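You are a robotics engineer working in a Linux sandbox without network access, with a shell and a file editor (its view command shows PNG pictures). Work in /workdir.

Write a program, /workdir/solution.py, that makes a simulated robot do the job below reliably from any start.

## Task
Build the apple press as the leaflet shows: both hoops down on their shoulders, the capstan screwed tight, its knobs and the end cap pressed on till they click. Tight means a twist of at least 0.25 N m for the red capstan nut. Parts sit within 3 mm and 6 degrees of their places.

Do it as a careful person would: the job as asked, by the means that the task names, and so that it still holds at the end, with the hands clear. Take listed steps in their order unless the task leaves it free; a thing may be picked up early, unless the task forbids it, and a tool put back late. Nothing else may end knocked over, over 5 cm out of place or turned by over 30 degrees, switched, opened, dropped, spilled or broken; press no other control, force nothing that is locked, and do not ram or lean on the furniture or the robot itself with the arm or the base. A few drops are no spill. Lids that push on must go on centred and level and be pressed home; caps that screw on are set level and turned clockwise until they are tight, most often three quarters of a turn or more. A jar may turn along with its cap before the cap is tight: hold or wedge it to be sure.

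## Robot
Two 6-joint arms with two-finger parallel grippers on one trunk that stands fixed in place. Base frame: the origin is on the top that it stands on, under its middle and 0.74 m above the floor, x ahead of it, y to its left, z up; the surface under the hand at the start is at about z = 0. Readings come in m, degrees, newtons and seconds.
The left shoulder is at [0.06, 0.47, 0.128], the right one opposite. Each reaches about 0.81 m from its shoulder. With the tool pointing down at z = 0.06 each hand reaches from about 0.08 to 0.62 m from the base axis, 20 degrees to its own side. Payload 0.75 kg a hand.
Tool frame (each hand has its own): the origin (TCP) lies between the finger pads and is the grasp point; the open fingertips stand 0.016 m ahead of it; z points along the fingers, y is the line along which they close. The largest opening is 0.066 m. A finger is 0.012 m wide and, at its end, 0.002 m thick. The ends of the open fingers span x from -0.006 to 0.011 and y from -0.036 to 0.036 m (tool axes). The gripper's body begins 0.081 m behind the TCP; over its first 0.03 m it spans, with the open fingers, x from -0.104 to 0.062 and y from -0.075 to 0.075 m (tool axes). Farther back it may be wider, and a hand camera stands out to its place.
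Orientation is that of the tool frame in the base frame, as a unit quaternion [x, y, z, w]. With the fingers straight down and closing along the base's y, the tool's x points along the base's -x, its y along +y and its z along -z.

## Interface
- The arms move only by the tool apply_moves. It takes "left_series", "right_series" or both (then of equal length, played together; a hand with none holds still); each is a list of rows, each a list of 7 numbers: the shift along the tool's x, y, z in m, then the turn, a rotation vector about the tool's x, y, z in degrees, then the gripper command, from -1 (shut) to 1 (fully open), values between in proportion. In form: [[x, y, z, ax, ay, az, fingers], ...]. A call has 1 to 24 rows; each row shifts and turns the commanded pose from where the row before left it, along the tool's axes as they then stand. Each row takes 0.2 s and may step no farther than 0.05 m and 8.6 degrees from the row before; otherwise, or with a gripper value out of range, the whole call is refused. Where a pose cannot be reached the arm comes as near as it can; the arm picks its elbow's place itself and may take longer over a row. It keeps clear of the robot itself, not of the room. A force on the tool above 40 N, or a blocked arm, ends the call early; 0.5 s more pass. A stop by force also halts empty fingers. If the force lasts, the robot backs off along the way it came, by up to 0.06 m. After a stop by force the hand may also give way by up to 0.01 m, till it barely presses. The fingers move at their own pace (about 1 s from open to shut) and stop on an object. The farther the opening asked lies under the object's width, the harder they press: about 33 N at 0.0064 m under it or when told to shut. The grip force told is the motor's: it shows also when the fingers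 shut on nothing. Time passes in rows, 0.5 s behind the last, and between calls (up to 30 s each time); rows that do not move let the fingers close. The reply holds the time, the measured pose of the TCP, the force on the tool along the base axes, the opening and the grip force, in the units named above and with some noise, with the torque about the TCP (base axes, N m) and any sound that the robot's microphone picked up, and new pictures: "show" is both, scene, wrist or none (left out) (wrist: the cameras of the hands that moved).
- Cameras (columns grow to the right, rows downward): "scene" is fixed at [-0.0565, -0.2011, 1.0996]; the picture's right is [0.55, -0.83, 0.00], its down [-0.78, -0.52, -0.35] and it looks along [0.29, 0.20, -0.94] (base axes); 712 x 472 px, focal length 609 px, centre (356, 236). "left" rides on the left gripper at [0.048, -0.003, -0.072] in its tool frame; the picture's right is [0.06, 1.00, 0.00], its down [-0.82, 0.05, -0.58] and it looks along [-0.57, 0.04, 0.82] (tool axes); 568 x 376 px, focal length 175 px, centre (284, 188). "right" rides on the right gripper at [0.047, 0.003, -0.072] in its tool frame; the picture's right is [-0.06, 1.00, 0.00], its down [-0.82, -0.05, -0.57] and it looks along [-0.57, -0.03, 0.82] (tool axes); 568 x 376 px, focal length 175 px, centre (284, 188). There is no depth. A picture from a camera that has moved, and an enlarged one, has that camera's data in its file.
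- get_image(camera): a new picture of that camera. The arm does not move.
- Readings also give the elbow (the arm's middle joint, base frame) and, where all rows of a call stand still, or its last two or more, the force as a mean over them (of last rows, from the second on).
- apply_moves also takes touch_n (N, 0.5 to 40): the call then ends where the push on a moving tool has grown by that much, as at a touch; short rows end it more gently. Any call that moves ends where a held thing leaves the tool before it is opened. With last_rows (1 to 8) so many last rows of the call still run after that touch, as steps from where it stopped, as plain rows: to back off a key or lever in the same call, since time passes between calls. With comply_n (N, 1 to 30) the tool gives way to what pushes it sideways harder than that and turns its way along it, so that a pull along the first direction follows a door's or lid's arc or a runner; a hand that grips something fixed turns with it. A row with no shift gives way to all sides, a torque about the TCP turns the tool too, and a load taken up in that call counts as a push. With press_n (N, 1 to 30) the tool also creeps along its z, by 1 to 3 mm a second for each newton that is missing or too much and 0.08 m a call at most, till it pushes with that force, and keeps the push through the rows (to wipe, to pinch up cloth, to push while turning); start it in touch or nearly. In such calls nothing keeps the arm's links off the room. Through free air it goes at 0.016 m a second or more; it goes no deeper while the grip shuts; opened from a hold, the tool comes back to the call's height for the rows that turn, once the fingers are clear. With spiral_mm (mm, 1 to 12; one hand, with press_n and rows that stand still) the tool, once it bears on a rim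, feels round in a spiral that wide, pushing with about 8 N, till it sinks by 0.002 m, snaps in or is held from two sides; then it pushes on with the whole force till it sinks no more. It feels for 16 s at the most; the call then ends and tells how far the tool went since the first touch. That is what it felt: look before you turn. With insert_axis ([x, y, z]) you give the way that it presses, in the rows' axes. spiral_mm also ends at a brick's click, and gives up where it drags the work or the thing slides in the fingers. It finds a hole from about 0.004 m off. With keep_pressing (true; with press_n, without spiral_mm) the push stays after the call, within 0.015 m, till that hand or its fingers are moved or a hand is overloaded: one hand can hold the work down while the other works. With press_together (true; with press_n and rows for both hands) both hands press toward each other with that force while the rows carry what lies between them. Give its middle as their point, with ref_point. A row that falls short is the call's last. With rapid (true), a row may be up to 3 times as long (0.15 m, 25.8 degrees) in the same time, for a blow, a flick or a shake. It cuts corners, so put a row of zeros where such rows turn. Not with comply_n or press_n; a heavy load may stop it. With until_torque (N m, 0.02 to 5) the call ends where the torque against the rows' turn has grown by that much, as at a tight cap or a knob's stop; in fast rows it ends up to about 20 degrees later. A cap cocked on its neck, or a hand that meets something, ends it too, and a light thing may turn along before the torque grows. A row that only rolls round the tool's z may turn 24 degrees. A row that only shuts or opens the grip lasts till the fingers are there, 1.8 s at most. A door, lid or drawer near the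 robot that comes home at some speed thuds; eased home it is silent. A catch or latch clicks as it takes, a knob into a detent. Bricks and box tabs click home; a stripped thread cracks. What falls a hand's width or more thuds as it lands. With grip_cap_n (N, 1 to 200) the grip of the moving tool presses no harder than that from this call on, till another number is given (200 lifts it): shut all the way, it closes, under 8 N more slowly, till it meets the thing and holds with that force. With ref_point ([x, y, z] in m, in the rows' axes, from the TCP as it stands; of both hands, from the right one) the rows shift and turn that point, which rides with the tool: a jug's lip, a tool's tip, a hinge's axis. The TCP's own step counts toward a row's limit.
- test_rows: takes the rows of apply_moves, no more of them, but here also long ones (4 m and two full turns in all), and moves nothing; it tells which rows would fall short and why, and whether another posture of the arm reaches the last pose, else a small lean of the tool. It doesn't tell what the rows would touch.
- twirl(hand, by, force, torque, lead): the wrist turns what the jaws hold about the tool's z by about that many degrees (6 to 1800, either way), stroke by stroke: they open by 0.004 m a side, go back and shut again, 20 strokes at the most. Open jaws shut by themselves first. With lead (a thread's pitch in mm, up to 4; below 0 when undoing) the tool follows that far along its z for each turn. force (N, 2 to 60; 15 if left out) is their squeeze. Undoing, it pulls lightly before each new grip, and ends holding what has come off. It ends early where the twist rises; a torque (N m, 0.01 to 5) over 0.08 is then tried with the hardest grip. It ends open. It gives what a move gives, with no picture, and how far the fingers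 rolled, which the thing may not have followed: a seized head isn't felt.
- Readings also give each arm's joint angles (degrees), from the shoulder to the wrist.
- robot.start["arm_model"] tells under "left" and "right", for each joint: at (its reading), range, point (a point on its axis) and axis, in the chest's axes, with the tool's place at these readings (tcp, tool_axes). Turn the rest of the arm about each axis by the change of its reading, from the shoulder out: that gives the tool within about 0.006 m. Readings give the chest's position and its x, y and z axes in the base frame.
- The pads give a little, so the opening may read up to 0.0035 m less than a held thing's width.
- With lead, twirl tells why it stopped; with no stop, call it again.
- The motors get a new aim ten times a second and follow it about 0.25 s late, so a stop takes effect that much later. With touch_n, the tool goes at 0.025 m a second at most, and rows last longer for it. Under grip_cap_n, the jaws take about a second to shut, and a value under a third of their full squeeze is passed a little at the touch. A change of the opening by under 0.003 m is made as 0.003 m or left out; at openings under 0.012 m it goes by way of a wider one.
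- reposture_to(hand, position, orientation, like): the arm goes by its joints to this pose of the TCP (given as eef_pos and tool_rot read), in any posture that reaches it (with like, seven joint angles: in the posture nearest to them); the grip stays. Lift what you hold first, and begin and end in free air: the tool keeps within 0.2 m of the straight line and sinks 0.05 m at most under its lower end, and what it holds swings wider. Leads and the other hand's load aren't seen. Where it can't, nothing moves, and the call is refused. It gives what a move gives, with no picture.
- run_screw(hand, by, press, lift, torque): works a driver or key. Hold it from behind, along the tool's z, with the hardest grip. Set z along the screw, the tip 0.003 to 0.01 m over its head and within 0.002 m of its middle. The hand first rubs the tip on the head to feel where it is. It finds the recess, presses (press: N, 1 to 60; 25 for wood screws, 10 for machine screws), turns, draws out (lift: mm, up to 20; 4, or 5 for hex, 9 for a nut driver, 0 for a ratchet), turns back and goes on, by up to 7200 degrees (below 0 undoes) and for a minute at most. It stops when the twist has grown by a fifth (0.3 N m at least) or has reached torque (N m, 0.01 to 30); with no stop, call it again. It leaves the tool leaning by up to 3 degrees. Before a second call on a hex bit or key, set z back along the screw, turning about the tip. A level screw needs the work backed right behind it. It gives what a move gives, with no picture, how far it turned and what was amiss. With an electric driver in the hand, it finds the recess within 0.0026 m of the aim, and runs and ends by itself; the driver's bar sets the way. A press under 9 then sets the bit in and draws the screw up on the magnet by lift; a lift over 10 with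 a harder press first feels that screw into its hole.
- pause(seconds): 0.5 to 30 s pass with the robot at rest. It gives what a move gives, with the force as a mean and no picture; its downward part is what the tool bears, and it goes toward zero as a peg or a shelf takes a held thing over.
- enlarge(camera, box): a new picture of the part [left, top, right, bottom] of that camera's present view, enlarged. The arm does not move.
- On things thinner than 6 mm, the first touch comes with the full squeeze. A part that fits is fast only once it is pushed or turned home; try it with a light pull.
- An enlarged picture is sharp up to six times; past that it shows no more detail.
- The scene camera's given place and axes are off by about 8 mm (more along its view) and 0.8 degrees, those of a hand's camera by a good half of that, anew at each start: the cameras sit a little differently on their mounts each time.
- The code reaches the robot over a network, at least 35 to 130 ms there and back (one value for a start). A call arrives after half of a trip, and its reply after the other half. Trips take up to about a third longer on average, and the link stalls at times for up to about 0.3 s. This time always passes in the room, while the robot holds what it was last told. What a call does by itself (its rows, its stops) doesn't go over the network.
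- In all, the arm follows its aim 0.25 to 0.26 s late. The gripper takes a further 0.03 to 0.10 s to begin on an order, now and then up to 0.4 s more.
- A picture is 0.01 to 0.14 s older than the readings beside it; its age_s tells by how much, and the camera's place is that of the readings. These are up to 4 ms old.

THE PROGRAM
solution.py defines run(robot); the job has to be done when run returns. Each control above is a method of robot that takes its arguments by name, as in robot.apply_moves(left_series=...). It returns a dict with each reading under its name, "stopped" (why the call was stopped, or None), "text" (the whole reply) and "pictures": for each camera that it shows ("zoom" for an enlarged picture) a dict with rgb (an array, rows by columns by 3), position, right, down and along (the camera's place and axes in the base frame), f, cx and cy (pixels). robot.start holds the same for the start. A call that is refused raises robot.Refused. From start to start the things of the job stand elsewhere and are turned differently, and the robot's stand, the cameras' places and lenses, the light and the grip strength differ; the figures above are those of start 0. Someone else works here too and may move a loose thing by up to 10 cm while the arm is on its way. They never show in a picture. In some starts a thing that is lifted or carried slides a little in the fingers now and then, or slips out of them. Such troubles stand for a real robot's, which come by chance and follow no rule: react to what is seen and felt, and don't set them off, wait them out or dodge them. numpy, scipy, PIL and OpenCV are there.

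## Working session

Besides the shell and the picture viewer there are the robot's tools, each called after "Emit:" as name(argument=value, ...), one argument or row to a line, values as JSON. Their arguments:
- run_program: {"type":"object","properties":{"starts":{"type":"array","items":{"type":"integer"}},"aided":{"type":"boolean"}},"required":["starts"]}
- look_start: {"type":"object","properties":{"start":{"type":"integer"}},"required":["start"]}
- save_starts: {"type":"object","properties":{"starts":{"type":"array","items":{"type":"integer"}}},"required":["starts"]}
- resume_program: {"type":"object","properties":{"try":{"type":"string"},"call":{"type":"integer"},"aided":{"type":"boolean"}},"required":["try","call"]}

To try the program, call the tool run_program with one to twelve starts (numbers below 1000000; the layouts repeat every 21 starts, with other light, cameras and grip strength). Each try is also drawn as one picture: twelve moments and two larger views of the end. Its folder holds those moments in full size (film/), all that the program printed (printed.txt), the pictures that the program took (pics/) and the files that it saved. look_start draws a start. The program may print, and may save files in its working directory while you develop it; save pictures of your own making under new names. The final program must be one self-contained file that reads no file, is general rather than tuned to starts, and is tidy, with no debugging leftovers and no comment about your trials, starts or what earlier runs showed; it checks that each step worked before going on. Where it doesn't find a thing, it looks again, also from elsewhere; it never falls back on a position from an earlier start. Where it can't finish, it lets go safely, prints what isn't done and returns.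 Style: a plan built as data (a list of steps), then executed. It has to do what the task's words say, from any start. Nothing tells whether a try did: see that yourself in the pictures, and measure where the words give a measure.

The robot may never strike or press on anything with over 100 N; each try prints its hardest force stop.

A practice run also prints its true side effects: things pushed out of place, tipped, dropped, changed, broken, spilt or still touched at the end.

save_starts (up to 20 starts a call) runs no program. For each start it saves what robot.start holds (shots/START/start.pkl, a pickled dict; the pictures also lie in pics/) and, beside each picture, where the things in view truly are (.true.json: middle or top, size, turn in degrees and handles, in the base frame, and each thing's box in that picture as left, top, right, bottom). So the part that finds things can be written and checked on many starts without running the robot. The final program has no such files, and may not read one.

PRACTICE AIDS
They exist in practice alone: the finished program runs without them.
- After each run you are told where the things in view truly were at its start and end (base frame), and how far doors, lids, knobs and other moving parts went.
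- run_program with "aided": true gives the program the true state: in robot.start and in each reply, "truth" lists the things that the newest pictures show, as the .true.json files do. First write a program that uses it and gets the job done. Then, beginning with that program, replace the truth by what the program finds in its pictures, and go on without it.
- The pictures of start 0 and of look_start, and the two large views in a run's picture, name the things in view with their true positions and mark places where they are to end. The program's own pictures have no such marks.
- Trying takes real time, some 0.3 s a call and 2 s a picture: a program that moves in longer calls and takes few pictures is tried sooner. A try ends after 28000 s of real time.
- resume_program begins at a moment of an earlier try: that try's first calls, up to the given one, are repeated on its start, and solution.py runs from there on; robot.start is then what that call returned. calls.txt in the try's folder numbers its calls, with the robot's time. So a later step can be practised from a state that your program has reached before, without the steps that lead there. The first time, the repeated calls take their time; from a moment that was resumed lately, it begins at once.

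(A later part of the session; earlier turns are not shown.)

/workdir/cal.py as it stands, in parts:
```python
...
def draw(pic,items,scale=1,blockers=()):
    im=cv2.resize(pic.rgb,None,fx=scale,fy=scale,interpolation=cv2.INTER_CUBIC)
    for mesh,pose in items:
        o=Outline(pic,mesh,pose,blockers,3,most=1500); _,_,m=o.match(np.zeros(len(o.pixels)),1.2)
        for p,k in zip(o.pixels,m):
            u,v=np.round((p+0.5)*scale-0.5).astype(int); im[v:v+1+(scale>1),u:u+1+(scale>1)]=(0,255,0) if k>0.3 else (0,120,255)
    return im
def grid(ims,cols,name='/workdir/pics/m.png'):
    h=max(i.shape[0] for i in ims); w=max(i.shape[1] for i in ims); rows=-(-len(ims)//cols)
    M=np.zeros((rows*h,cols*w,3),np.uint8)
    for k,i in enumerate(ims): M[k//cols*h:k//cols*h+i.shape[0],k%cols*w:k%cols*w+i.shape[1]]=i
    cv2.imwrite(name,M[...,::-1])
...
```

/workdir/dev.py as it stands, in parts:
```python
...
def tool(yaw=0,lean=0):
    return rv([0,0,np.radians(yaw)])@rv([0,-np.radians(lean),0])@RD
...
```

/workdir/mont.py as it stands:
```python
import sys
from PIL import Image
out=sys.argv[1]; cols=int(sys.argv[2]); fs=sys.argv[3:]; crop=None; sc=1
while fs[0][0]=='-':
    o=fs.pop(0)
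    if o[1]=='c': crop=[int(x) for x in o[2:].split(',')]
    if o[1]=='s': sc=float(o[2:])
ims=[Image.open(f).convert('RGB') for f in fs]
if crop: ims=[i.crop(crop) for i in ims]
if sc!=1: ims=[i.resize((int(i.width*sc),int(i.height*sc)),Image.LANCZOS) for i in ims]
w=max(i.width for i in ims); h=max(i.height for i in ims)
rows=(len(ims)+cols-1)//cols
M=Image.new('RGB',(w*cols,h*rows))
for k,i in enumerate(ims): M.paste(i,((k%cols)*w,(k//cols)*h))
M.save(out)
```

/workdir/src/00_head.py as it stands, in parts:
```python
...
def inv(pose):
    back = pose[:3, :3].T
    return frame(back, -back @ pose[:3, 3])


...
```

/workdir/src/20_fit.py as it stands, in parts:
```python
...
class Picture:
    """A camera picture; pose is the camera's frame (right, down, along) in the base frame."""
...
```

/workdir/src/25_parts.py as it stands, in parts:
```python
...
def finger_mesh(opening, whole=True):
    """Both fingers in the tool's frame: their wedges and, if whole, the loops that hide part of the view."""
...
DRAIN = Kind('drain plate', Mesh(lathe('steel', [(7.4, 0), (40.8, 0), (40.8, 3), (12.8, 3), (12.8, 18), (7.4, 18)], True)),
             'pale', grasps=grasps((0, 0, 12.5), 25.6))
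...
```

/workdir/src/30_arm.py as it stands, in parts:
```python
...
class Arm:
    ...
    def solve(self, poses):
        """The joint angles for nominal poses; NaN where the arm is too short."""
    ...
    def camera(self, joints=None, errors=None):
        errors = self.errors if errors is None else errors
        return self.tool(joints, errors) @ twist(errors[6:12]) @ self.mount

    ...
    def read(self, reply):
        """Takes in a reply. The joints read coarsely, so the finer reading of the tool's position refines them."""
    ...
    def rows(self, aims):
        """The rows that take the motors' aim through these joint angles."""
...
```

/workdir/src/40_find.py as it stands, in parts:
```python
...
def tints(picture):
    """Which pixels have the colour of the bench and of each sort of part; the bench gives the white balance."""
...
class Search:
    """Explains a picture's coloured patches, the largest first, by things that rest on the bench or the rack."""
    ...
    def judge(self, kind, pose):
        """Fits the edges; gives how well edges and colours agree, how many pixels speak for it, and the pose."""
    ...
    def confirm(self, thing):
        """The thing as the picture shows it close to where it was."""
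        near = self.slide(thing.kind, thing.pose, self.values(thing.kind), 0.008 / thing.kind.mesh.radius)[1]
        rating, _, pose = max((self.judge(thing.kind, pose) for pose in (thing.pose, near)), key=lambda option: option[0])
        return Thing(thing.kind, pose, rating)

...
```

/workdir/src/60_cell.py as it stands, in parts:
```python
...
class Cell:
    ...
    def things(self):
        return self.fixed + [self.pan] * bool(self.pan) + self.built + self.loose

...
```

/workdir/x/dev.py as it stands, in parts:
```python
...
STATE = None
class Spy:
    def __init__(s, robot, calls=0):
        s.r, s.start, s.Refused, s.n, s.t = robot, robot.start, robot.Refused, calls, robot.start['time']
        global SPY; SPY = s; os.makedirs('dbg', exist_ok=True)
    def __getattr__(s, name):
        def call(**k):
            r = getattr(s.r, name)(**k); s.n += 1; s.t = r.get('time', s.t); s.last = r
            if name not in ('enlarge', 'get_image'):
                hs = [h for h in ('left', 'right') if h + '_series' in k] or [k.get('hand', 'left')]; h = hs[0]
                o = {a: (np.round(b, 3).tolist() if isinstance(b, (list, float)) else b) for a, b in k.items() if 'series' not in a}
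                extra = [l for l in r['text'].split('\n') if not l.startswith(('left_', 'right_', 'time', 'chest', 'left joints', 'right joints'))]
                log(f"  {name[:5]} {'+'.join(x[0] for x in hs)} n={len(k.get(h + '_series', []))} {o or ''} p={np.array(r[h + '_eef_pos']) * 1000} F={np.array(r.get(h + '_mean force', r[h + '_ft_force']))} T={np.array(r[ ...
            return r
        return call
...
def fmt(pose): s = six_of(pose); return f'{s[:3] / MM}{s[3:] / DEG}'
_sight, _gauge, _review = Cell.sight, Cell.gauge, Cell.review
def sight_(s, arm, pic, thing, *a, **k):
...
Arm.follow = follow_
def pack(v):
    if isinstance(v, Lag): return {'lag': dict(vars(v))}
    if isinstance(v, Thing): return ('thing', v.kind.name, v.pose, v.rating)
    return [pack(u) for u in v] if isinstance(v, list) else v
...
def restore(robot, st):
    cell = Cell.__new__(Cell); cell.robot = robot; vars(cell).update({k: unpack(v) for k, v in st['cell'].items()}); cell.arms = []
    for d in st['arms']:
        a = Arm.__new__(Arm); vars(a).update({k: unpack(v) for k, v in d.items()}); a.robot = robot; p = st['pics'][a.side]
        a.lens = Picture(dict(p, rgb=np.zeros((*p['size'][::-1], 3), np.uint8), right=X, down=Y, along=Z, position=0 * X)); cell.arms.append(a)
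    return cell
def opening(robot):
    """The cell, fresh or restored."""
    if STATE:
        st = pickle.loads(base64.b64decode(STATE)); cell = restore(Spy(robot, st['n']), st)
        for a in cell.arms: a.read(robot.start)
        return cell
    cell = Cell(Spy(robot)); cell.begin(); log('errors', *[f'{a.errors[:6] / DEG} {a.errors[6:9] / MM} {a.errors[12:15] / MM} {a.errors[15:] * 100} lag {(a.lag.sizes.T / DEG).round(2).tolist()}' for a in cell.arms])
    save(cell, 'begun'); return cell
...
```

```bash
cd /workdir; for s in 2 5; do echo == $s; grep -E 'review|sight|TROUBLE|=====|errors' runs/020_start$s/log.txt | cut -c1-330 | head -40; done; for s in 0 3; do echo == $s; grep -E 'feel_in|TROUBLE|cpu' runs/020_start$s/log.txt | cut -c1-200; done
```

```text
== 2
85 100s review: lost [] new [('knob', 0.84, [177.0, -4.0, 11.0]), ('washer', 0.81, [330.0, -65.0, 4.0]), ('knob', 0.81, [135.0, 326.0, 11.0]), ('end cap', 0.81, [500.0, -140.0, 10.0]), ('press plate', 0.8, [372.0, -183.0, 14.0]), ('block', 0.8, [513.0, 11.0, 14.0]), ('black hoop', 0.78, [305.0, -345.0, 9.0]), ('block', 0.78, [13
85 100s errors [ 1.5  -0.5   0.97 -5.29 -1.7  -1.96] [-7.3   6.83  1.16] [-6.17 -1.93 -2.08] [ 0.35  2.87 -1.66 -1.28 -3.45 -0.7 ] lag [[0.02, -0.85, -0.45, 0.5, -0.14, 0.09], [0.29, 0.57, 0.54, 0.08, 0.2, 0.23], [-0.12, 0.05, 0.02, 0.02, 0.06, -0.03]] [-0.81 -0.4   0.47  4.82  1.13  0.28] [ 0.14  2.18 -5.27] [4.9  1.47 0.98] [-
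85 100s ===== begun
88 122s review: lost [('drain plate', [214.0, -108.0, 9.0])] new [] moved [] missing ['drain plate']
107 134s review: lost [] new [('drain plate', 0.73, [214.0, -108.0, 9.0])] moved [0. 0. 0. 0. 0. 0. 0. 0. 0. 0. 0. 0. 0. 0. 0. 0. 0. 0.] missing []
110 151s review: lost [('drain plate', [214.0, -108.0, 9.0])] new [] moved [] missing ['drain plate']
129 162s review: lost [] new [('drain plate', 0.73, [214.0, -108.0, 9.0])] moved [0. 0. 0. 0. 0. 0. 0. 0. 0. 0. 0. 0. 0. 0. 0. 0. 0. 0.] missing []
132 180s review: lost [('drain plate', [214.0, -108.0, 9.0])] new [] moved [] missing ['drain plate']
151 192s review: lost [] new [('drain plate', 0.73, [214.0, -108.0, 9.0])] moved [0. 0. 0. 0. 0. 0. 0. 0. 0. 0. 0. 0. 0. 0. 0. 0. 0. 0.] missing []
154 210s review: lost [('drain plate', [214.0, -108.0, 9.0])] new [] moved [] missing ['drain plate']
173 221s review: lost [] new [('drain plate', 0.74, [214.0, -108.0, 9.0])] moved [0. 0. 0. 0. 0. 0. 0. 0. 0. 0. 0. 0. 0. 0. 0. 0. 0. 0.] missing []
176 239s review: lost [('drain plate', [214.0, -108.0, 9.0])] new [] moved [] missing ['drain plate']
176 239s TROUBLE the drain plate was never where it had been seen
== 5
84 102s review: lost [] new [('knob', 0.84, [133.0, 79.0, 11.0]), ('knob', 0.83, [299.0, -77.0, 11.0]), ('block', 0.8, [490.0, 159.0, 14.0]), ('black hoop', 0.8, [225.0, -357.0, 9.0]), ('capstan', 0.8, [498.0, -222.0, 16.0]), ('washer', 0.79, [475.0, -121.0, 4.0]), ('block', 0.79, [27.0, 300.0, 14.0]), ('end cap', 0.78, [497.0, 
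86 116s review: lost [] new [('stave', 0.87, [66.0, 163.0, 49.0])] moved [ 5.  5.  6. 10.  8.] missing ['stave']
88 119s review: lost [] new [] moved [0. 1. 1. 7. 1.] missing ['stave']
90 124s review: lost [] new [] moved [4. 3. 3. 2.] missing ['stave']
92 130s review: lost [] new [] moved [1. 1.] missing ['stave']
94 134s review: lost [] new [] moved [6. 7.] missing ['stave']
96 140s review: lost [] new [] moved [3. 9.] missing ['stave']
98 144s review: lost [] new [] moved [ 6.  5.  6. 15.  7.] missing ['stave']
100 148s review: lost [] new [] moved [4. 5. 6. 9.] missing ['stave']
102 151s review: lost [] new [] moved [ 4.  4. 12.  4.] missing ['stave']
104 156s review: lost [] new [] moved [6. 5. 9. 8.] missing ['stave']
106 163s review: lost [] new [] moved [5. 4.] missing ['stave']
108 167s review: lost [] new [] moved [3. 4.] missing ['stave']
111 176s review: lost [] new [] moved [6. 4.] missing ['stave']
113 179s review: lost [] new [] moved [4. 4. 2.] missing ['stave']
117 189s review: lost [] new [] moved [4. 2. 4.] missing ['stave']
121 199s review: lost [] new [] moved [2.] missing ['stave']
123 203s review: lost [] new [] moved [4. 3. 2. 6. 3.] missing ['stave']
125 206s review: lost [('stave', [214.0, 266.0, 57.0])] new [('stave', 0.49, [364.0, -578.0, 16.0])] moved [2.] missing []
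125 206s errors [-0.43 -0.38  0.46  2.61  2.41  2.58] [-3.87 -0.38 -6.62] [ 7.02 -1.31 -0.05] [-0.47  0.49 -1.39 -0.71 -1.91 -0.31] lag [[0.02, -0.64, -0.61, 0.57, -0.06, 0.1], [0.24, 0.47, 0.44, -0.0, 0.14, 0.17], [-0.34, 0.02, 0.05, 0.13, 0.03, -0.12]] [ 1.18  0.33  0.32 -3.98  0.26 -0.95] [-1.55  6.63 -2.25] [-2.37  2.2  -0.2
125 206s ===== begun
129 222s review: lost [('drain plate', [130.0, -71.0, 9.0])] new [] moved [11.] missing ['drain plate']
149 234s review: lost [('stave', [65.0, 164.0, 49.0])] new [('drain plate', 0.67, [133.0, -73.0, 9.0]), ('stave', 0.48, [214.0, 266.0, 57.0])] moved [ 2.  4.  2.  5.  4.  3.  9.  3. 14.  9.  6.  3.  7.  7.  6.  3.] missing ['stave']
151 244s review: lost [('stave', [214.0, 266.0, 57.0])] new [('stave', 0.82, [66.0, 163.0, 49.0])] moved [ 5.  5.  6. 10.  8.] missing []
153 255s review: lost [('drain plate', [133.0, -73.0, 9.0])] new [] moved [14.] missing ['drain plate']
173 267s review: lost [('stave', [66.0, 163.0, 49.0])] new [('drain plate', 0.67, [133.0, -73.0, 9.0]), ('stave', 0.47, [214.0, 266.0, 57.0])] moved [ 0.  0.  0.  0.  0.  0.  5.  0. 14.  5.  6. 10.  0.  0.  0.  8.] missing ['stave']
175 276s review: lost [('stave', [214.0, 266.0, 57.0])] new [('stave', 0.82, [66.0, 163.0, 49.0])] moved [ 5.  4.  6. 10.  8.] missing []
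177 288s review: lost [('drain plate', [133.0, -73.0, 9.0])] new [] moved [14.] missing ['drain plate']
197 299s review: lost [('stave', [66.0, 163.0, 49.0])] new [('drain plate', 0.67, [133.0, -73.0, 9.0]), ('stave', 0.48, [214.0, 266.0, 57.0])] moved [ 0.  0.  0.  0.  0.  0.  5.  0. 14.  4.  6. 10.  0.  0.  0.  8.] missing ['stave']
199 309s review: lost [('stave', [214.0, 266.0, 57.0])] new [('stave', 0.82, [66.0, 163.0, 49.0])] moved [ 6.  5.  6. 11.  8.] missing []
201 321s review: lost [('drain plate', [133.0, -73.0, 9.0])] new [('drain plate', 0.36, [133.0, -68.0, 9.0])] moved [14.] missing ['drain plate']
221 333s review: lost [('stave', [66.0, 163.0, 49.0])] new [('stave', 0.47, [214.0, 266.0, 57.0])] moved [ 0.  0.  0.  0.  0.  0.  6.  0. 14.  5.  6. 11.  0.  0.  0.  8.  4.] missing ['stave']
223 342s review: lost [('stave', [214.0, 266.0, 57.0])] new [('stave', 0.87, [66.0, 163.0, 49.0])] moved [5. 4. 5. 9. 7.] missing []
225 354s review: lost [('drain plate', [133.0, -73.0, 9.0])] new [] moved [] missing ['drain plate']
225 354s TROUBLE the drain plate was never where it had been seen
== 0
106 163s feel_in True [  0.98  -0.11 140.29] tilt [ 0.09  0.17 -0.11] drop 0.056 (0, 0, 0)
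132 228s feel_in True [-0.34  0.99 12.02] tilt [-0.1  -0.09  0.36] drop 0.0 (0, 0, 0)
157 270s feel_in True [ 0.18 -1.   13.52] tilt [-0.15  0.1   0.42] drop 0.0 (0, 0, 0)
180 308s feel_in True [-0.6   0.48 11.94] tilt [ 0.16  0.09 -0.01] drop 0.0 (0, 0, 0)
205 353s feel_in True [-0.62 -0.   12.23] tilt [-0.08  0.07 -0.1 ] drop 0.0 (0, 0, 0)
227 396s feel_in True [-0.01 -0.4  12.71] tilt [ 0.01 -0.3   0.12] drop 0.008 (0.035, 0, 0.005)
253 444s feel_in True [-0.18 -0.31 13.85] tilt [0.12 0.1  0.01] drop 0.008 (0.035, 0, 0.005)
258 448s TROUBLE no stave was found that a hand can bring
258 448s cpu 54.784395014
== 3
106 157s feel_in True [  1.81   0.33 138.29] tilt [ 0.05 -0.49  0.08] drop 0.056 (0, 0, 0)
132 209s feel_in True [ 0.53 -0.21 12.41] tilt [-0.16 -0.17 -0.  ] drop 0.0 (0, 0, 0)
159 262s feel_in False [-3.4   2.31 18.51] tilt [0.67 0.64 0.37] drop 0.0 (0, 0, 0)
165 272s feel_in False [-2.52  1.81 18.97] tilt [0.71 0.53 0.31] drop 0.0 (0, 0, 0)
176 290s feel_in False [-2.71  1.9  18.65] tilt [0.79 0.93 0.29] drop 0.0 (0, 0, 0)
181 299s feel_in True [ 0.55  0.77 13.29] tilt [ 0.08 -0.06 -0.07] drop 0.0 (0, 0, 0)
205 342s feel_in True [ 0.01 -0.42 14.39] tilt [0.03 0.   0.19] drop 0.0 (0, 0, 0)
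230 390s feel_in True [-0.14  0.41 12.97] tilt [ 0.29  0.04 -0.07] drop 0.0 (0.035, 0, 0.005)
255 432s feel_in True [-0.66  0.4  13.1 ] tilt [0.09 0.17 0.06] drop 0.0 (0.035, 0, 0.005)
281 480s feel_in True [-0.63 -0.33 13.29] tilt [-0.16 -0.06 -0.01] drop 0.008 (0.035, 0, 0.005)
307 528s feel_in True [-0.11 -0.38 13.21] tilt [-0.16  0.12  0.3 ] drop 0.008 (0.035, 0, 0.005)
312 532s TROUBLE no stave was found that a hand can bring
312 532s cpu 51.494667779
```

```bash
cd /workdir && python3 mont.py pics/m.png 2 runs/020_start2/dbg/0088_review.jpg runs/020_start5/dbg/0129_review.jpg runs/020_start5/dbg/0125_review.jpg runs/020_start5/dbg/0151_review.jpg
```

```text
(no output)
```

View /workdir/pics/m.png

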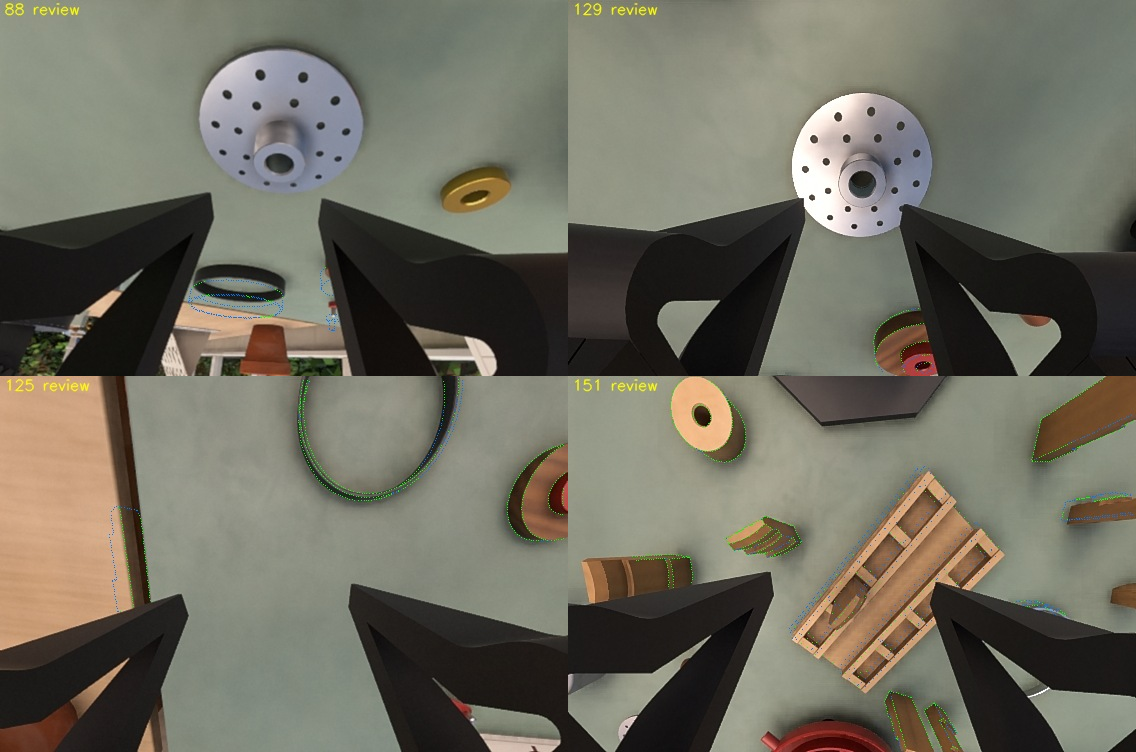

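View /workdir/runs/020_start2/film.png

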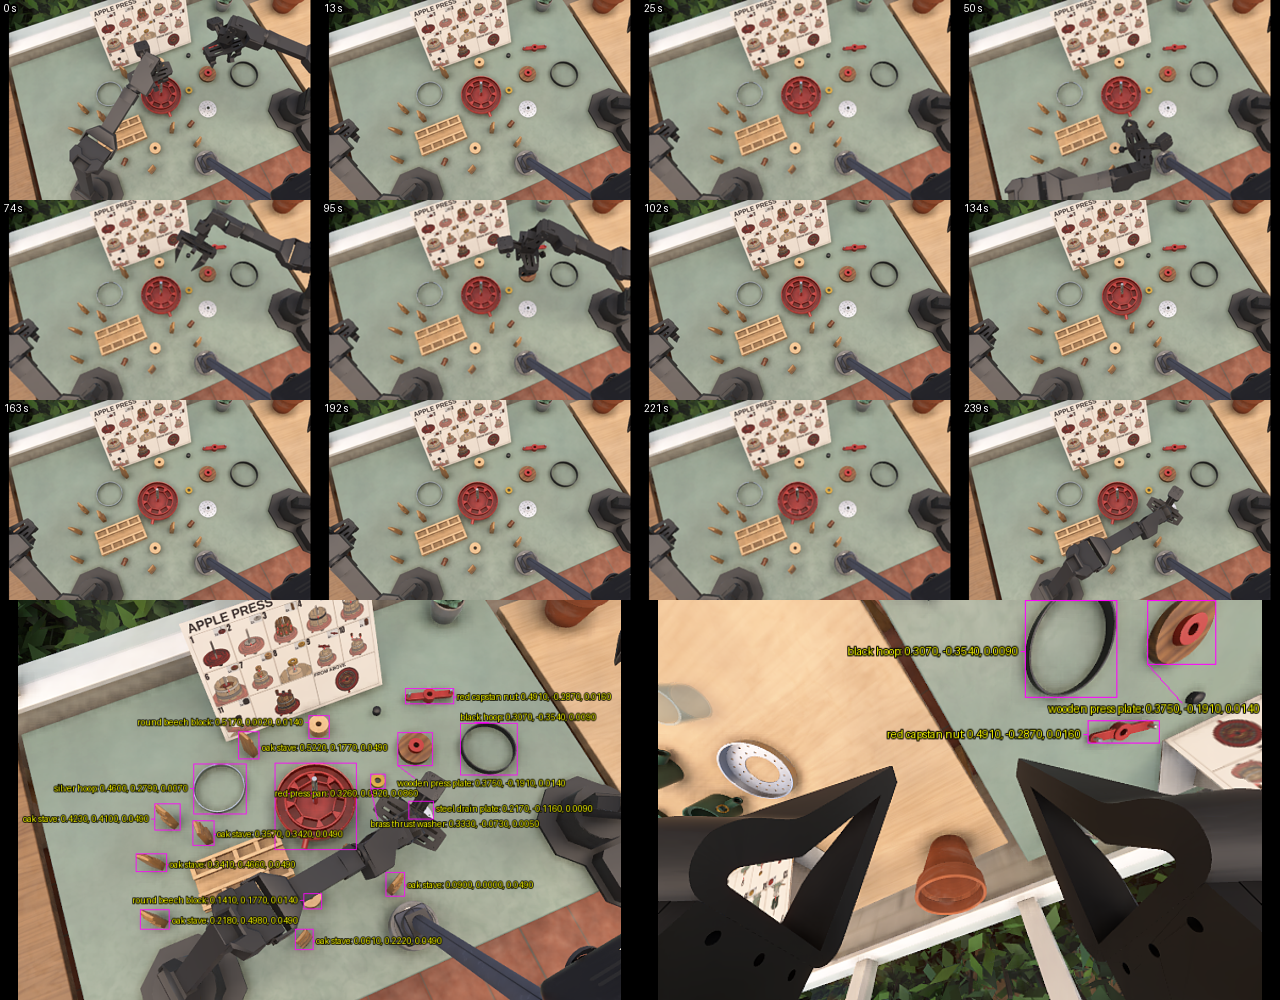

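```bash
cd /workdir && sed -n '/begun/,$p' runs/020_start2/log.txt | grep -v review | cut -c1-220 | head -40; python3 mont.py pics/m.png 2 -c300,120,800,520 runs/020_start2/dbg/0085_review.jpg runs/020_start2/dbg/0107_review.jpg runs/020_start2/dbg/0129_review.jpg runs/020_start2/dbg/0151_review.jpg; ls runs/020_start2/pics | head -8; ls runs/020_start2/pics | wc -l
```

```text
85 100s ===== begun
86 120s   apply l n=24  p=[211.1 -65.  171. ] F=[-1.4  6.7 -0.8] T=[ 0.08  0.02 -0.06] o=39.9 
87 122s   apply l n=7  p=[214.  -83.9  65.7] F=[-0.1 -0.7  0.5] T=[-0.02 -0.02  0.08] o=39.9 
87 122s     miss [ 0.14 -0.97  1.22] q [ 0.13 -0.02 -0.09 -0.62 -0.09  0.46] at [ 77.  30.  82. -10.  40.  32.]
89 128s   apply l n=24  p=[346.8  42.5 131.9] F=[ -8.3 -13.9  -0.9] T=[0.   0.01 0.19] o=37.9 
90 134s   apply l n=24  p=[274.8 569.5 286.5] F=[-0.1 -0.3 -1.2] T=[-0.06  0.01  0.04] o=39.9 
90 134s     miss [ 0.57  0.93 -0.67] q [-0.31  0.16 -0.01  0.2  -0.15 -0.6 ] at [-25. -22. 101.  -0. 101.   1.]
108 149s   apply l n=24  p=[212.7 -65.5 168.4] F=[-1.2  6.8 -0.4] T=[-0.03 -0.03 -0.05] o=39.9 
109 151s   apply l n=7  p=[217.1 -85.1  64.6] F=[-0.2 -0.1 -0.3] T=[-0.02 -0.03  0.06] o=39.9 
109 151s     miss [-2.76  0.27  2.38] q [ 0.29 -0.36  0.17 -0.04  0.2   0.09] at [ 76.  31.  82. -10.  39.  32.]
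111 157s   apply l n=24  p=[354.7  50.  130.9] F=[ -9.6 -11.2   2.5] T=[ 0.23 -0.41  0.57] o=38.4 
112 162s   apply l n=24  p=[275.6 570.5 287.6] F=[1.3 1.1 0.9] T=[-0.06  0.06 -0.04] o=39.9 
112 162s     miss [-0.15 -0.02 -1.68] q [-0.   -0.08  0.4  -0.   -0.31  0.2 ] at [-25. -22. 101.   0. 101.  -0.]
130 178s   apply l n=24  p=[209.2 -65.4 169.7] F=[-0.9  6.  -0.3] T=[ 0.07 -0.01  0.04] o=39.9 
131 180s   apply l n=7  p=[213.7 -84.3  65.6] F=[-1.4  2.2  0.2] T=[-0.07 -0.03  0.01] o=39.9 
131 180s     miss [ 0.52 -0.54  1.29] q [ 0.04 -0.05 -0.08 -0.37 -0.01  0.17] at [ 77.  31.  82. -10.  40.  32.]
133 186s   apply l n=24  p=[389.5  75.5 132.4] F=[ 3.4 -5.6 -0.2] T=[-0.08 -0.07  0.03] o=39.9 
134 192s   apply l n=24  p=[276.5 570.1 285.5] F=[-0.4  1.3 -0.5] T=[-0.02  0.04 -0.02] o=39.9 
134 192s     miss [-1.12  0.35  0.31] q [-0.33 -0.02 -0.06  0.18  0.26 -0.3 ] at [-25. -22. 101.  -0. 101.   0.]
152 208s   apply l n=24  p=[213.9 -65.2 170.3] F=[-1.   7.3 -0.6] T=[0.08 0.03 0.01] o=39.9 
153 210s   apply l n=7  p=[218.1 -84.6  66.3] F=[-0.7  0.6 -1.9] T=[-0.04 -0.05  0.05] o=39.9 
153 210s     miss [-3.92 -0.18  0.74] q [ 0.44 -0.33  0.57 -0.42 -0.5   0.54] at [ 76.  31.  81. -10.  40.  31.]
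155 215s   apply l n=24  p=[390.   75.7 131.7] F=[ 3.8 -5.4 -0.5] T=[-0.06 -0.01  0.05] o=39.9 
156 221s   apply l n=24  p=[275.3 569.5 286.7] F=[1.9 0.2 1.5] T=[-0.06  0.03 -0.01] o=39.9 
156 221s     miss [ 0.1   0.95 -0.93] q [-0.42  0.26 -0.05  0.28  0.09 -0.3 ] at [-25. -22. 101.  -0. 101.   0.]
174 237s   apply l n=24  p=[212.6 -63.5 167.3] F=[-0.6  6.3 -0.8] T=[ 0.05  0.   -0.03] o=39.9 
175 239s   apply l n=7  p=[217.1 -83.3  64. ] F=[ 0.6 -1.  -0.3] T=[-0.04 -0.02 -0.01] o=39.9 
175 239s     miss [-2.65 -1.52  2.91] q [ 0.37 -0.03 -0.58 -0.15  0.76  0.41] at [ 76.  30.  83. -10.  39.  31.]
176 239s TROUBLE the drain plate was never where it had been seen
176 239s Traceback (most recent call last):
  File "solution.py", line 1701, in run
    experiment(opening(robot))
    ~~~~~~~~~~^^^^^^^^^^^^^^^^
  File "solution.py", line 1716, in experiment
    seat=where(cell,kind); arm=fetch(cell,kind,seat); save(cell,'has '+kind.name)
                               ~~~~~^^^^^^^^^^^^^^^^
  File "solution.py", line 1486, in fetch
    raise Trouble(f'the {kind.name} was never where it had been seen')
<run_path>.Trouble: the drain plate was never where it had been seen

000_left.json
000_left.png
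000_right.json
000_right.png
000_scene.json
000_scene.png
008_scene.json
008_scene.png
260
```

View /workdir/pics/m.png

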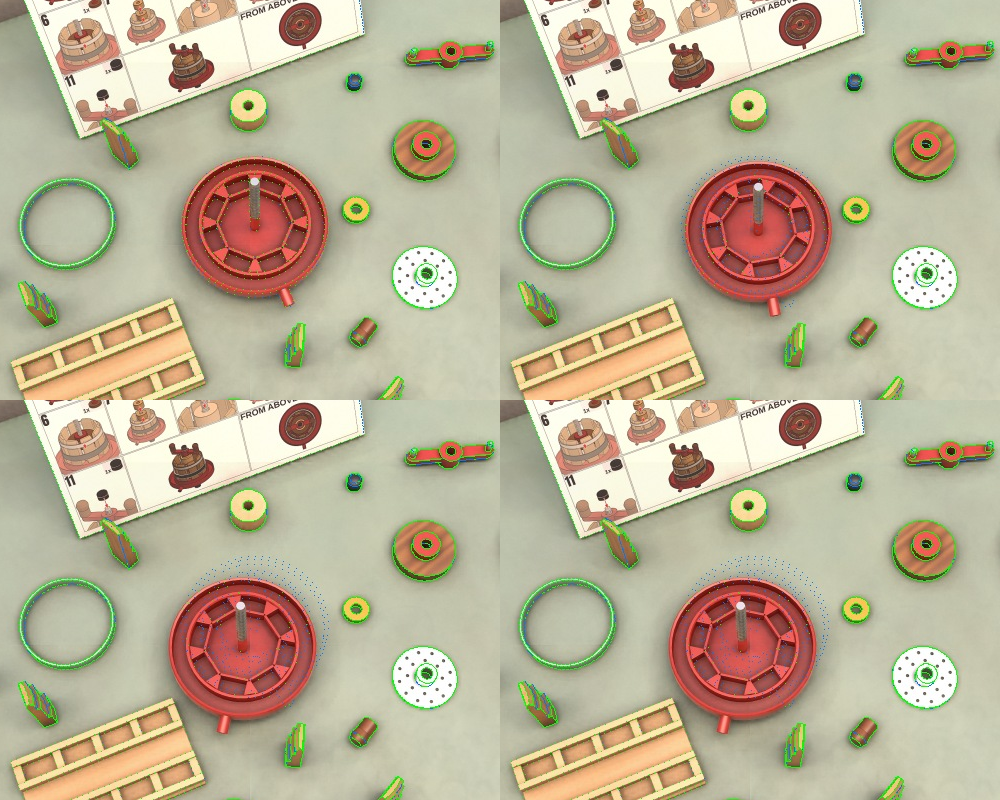

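```bash
cd /workdir && df -h . | tail -1; nproc; du -sh runs; ls runs/020_start2/pics | sed -n 100,130p | tr '\n' ' '; cat runs/020_start2/pics/088_zoom.json; cat > off.py <<'E'
from cal import *
import json
exec(open('/workdir/x/dev.py').read().split('_sight, _gauge')[0].split('class Spy')[0])
_d=open('/workdir/x/dev.py').read(); exec(_d[_d.index('def pack'):_d.index('def opening')])
def state(run,n=None):
    fs=sorted(glob.glob(f'/workdir/runs/{run}/state_*.pkl')); f=[x for x in fs if n is None or int(x[-8:-4])<=n][-1]
    cell=restore(None,pickle.load(open(f,'rb'))); return cell
def picture(run,n,cell=None,side=None,opening=None):
    f=glob.glob(f'/workdir/runs/{run}/pics/{n:03d}_*.png')[0]; d=json.load(open(f[:-4]+'.json')); d['rgb']=cv2.imread(f)[...,::-1].copy()
    p=Picture(d)
    if side:
        arm=cell.arms[side=='right']; arm.joints=arm.solve(p.told@inv(arm.mount)); arm.nudge=np.eye(4); p.pose=arm.camera(); hand=inv(p.pose)@arm.tool()
        p.covers=[(finger_mesh(opening or arm.opening),hand)]
        if arm.load: p.covers.append((arm.load.kind.mesh,hand@arm.load.pose))
    return p
def overhead(run,n,cell):
    """n: call of the last tile"""
    ps=[picture(run,k) for k in range(n-15,n+1)]; whole=picture(run,n-16).rgb; h,w=whole.shape[0]//4,whole.shape[1]//4; rows=[]
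    for i in range(4):
        rows.append(np.hstack([np.minimum(ps[4*i+j].rgb*np.median((whole[i*h:i*h+h,j*w:j*w+w]+1.)/(cv2.resize(ps[4*i+j].rgb,(w,h))+1.),axis=(0,1)),255).astype(np.uint8) for j in range(4)]))
    t=ps[0].told; p=Picture(dict(rgb=np.vstack(rows),f=ps[0].f,cx=ps[0].centre[0]+.5,cy=ps[0].centre[1]+.5,right=t[:3,0],down=t[:3,1],along=t[:3,2],position=t[:3,3])); p.pose=p.told@cell.askew; return p
def tintmap(p):
    t=tints(p); im=np.zeros_like(p.rgb)
    for k,c in dict(bench=(0,90,0),red=(255,0,0),wood=(255,160,60),brass=(255,255,0),black=(60,60,160),pale=(255,255,255)).items(): im[t[k]]=c
    return im
E
cat > t1.py <<'E'
from off import *
ims=[]
for run,n in (('020_start2',88),('020_start5',129)):
    cell=state(run,n); p=picture(run,n,cell,'left',.04); th=[t for t in cell.loose if t.kind is DRAIN][0]
    s=Search(p,[t for t in cell.things() if t not in cell.loose]); c=s.confirm(th); print(c.rating,(c.pose-th.pose)[:3,3], s.judge(DRAIN,c.pose)[:2])
    ims+=[draw(p,[(DRAIN.mesh,inv(p.pose)@c.pose)]),tintmap(p)]
grid(ims,2)
E
python3 t1.py
```

```text
/dev/vda        252G  2.5G   79G   3% /
2
951M	runs
092_zoom.png 093_zoom.json 093_zoom.png 094_zoom.json 094_zoom.png 095_zoom.json 095_zoom.png 096_zoom.json 096_zoom.png 097_zoom.json 097_zoom.png 098_zoom.json 098_zoom.png 099_zoom.json 099_zoom.png 103_zoom.json 103_zoom.png 107_scene.json 107_scene.png 108_zoom.json 108_zoom.png 109_zoom.json 109_zoom.png 110_zoom.json 110_zoom.png 111_zoom.json 111_zoom.png 112_zoom.json 112_zoom.png 113_zoom.json 113_zoom.png {"position": [-0.0206, 0.2147, 1.1033], "right": [-0.3806, -0.9247, 0.0], "down": [-0.8727, 0.3592, -0.3308], "along": [0.3059, -0.1259, -0.9437], "f": 2325.5, "cx": 1424.0, "cy": 472.0, "age_s": 0.045}Traceback (most recent call last):
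  File "/workdir/t1.py", line 4, in <module>
    cell=state(run,n); p=picture(run,n,cell,'left',.04); th=[t for t in cell.loose if t.kind is DRAIN][0]
                         ~~~~~~~^^^^^^^^^^^^^^^^^^^^^^^
  File "/workdir/off.py", line 12, in picture
    arm=cell.arms[side=='right']; arm.joints=arm.solve(p.told@inv(arm.mount)); arm.nudge=np.eye(4); p.pose=arm.camera(); hand=inv(p.pose)@arm.tool()
                                                                                                           ~~~~~~~~~~^^
  File "/workdir/src/30_arm.py", line 104, in camera
    return self.tool(joints, errors) @ twist(errors[6:12]) @ self.mount
           ~~~~~~~~~^^^^^^^^^^^^^^^^
  File "/workdir/src/30_arm.py", line 100, in tool
    return self.nudge @ shift(*errors[12:15]) @ self.nominal(joints + errors[:6] + errors[15:] * (joints - USUAL))
                                                ~~~~~~~~~~~~^^^^^^^^^^^^^^^^^^^^^^^^^^^^^^^^^^^^^^^^^^^^^^^^^^^^^^
  File "/workdir/src/30_arm.py", line 80, in nominal
    tools = self.links(joints)[2]
            ~~~~~~~~~~^^^^^^^^
  File "/workdir/src/30_arm.py", line 75, in links
    tool[:, :3, :3] = (fore * Rotation.from_euler('ZYZ', q[:, 3:])).as_matrix()
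                       ~~~~~^~~~~~~~~~~~~~~~~~~~~~~~~~~~~~~~~~~~~~
  File "scipy/spatial/transform/_rotation.pyx", line 2692, in scipy.spatial.transform._rotation.Rotation.__mul__
  File "scipy/spatial/transform/_rotation.pyx", line 870, in scipy.spatial.transform._rotation.Rotation.__init__
ValueError: Found zero norm quaternions in `quat`.
```

View /workdir/pics/m.png

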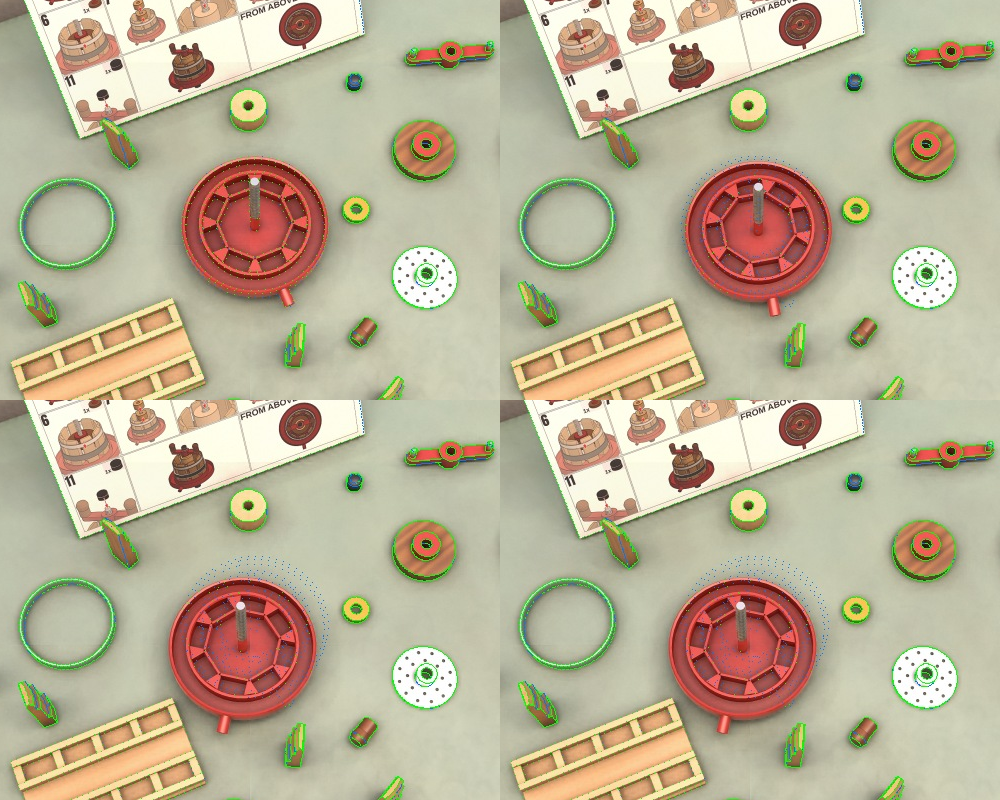

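```bash
cd /workdir && ls runs/020_start2/pics/*.png | sed 's/.*\///; s/_zoom.png//' | tr '\n' ' ' | cut -c1-700; echo; grep -E 'enlarge|get_image' runs/020_start2/calls.txt | awk '{print $1}' | tr '\n' ' ' | cut -c1-600
```

```text
000_left.png 000_right.png 000_scene.png 008_scene.png 009 010 011 012 013 014 015 016 017 018 019 020 021 022 023 024 027 031 034 038 040 043 045 048 050 053 055 058 062 064 067 070 072 075 077 080 083_scene.png 084 085 086 087 088 089 090 091 092 093 094 095 096 097 098 099 103 107_scene.png 108 109 110 111 112 113 114 115 116 117 118 119 120 121 122 123 127 131_scene.png 132 133 134 135 136 137 138 139 140 141 142 143 144 145 146 147 151 155_scene.png 156 157 158 159 160 161 162 163 164 165 166 167 168 169 170 171 175 179_scene.png 180 181 182 183 184 185 186 187 188 189 190 191 192 193 194 195 199 

6 7 8 9 10 11 12 13 14 15 16 17 18 19 20 21 22 25 28 31 34 36 38 40 42 44 46 48 50 53 55 57 59 61 63 65 67 69 70 71 72 73 74 75 76 77 78 79 80 81 82 83 84 85 88 91 92 93 94 95 96 97 98 99 100 101 102 103 104 105 106 107 110 113 114 115 116 117 118 119 120 121 122 123 124 125 126 127 128 129 132 135 136 137 138 139 140 141 142 143 144 145 146 147 148 149 150 151 154 157 158 159 160 161 162 163 164 165 166 167 168 169 170 171 172 173 176 
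```

```bash
cd /workdir && python3 - <<'E'
s=open('off.py').read()
s=s.replace("""    f=glob.glob(f'/workdir/runs/{run}/pics/{n:03d}_*.png')[0]; d=""","""    calls=[int(l.split()[0]) for l in open(f'/workdir/runs/{run}/calls.txt') if 'enlarge' in l or 'get_image' in l]
    fs=sorted((x for x in glob.glob(f'/workdir/runs/{run}/pics/*.png') if '/000_' not in x),key=lambda x:int(x.split('/')[-1].split('_')[0]))
    f=fs[calls.index(n)-len(calls)]; d=""")
open('off.py','w').write(s)
E
python3 t1.py
```

```text
0.08815527216108779 [-0.    0.01  0.  ] (np.float64(0.15690671551906793), np.float32(3634.0))
0.35907449897564814 [0. 0. 0.] (np.float64(0.3518194832552558), np.float32(3365.25))
```

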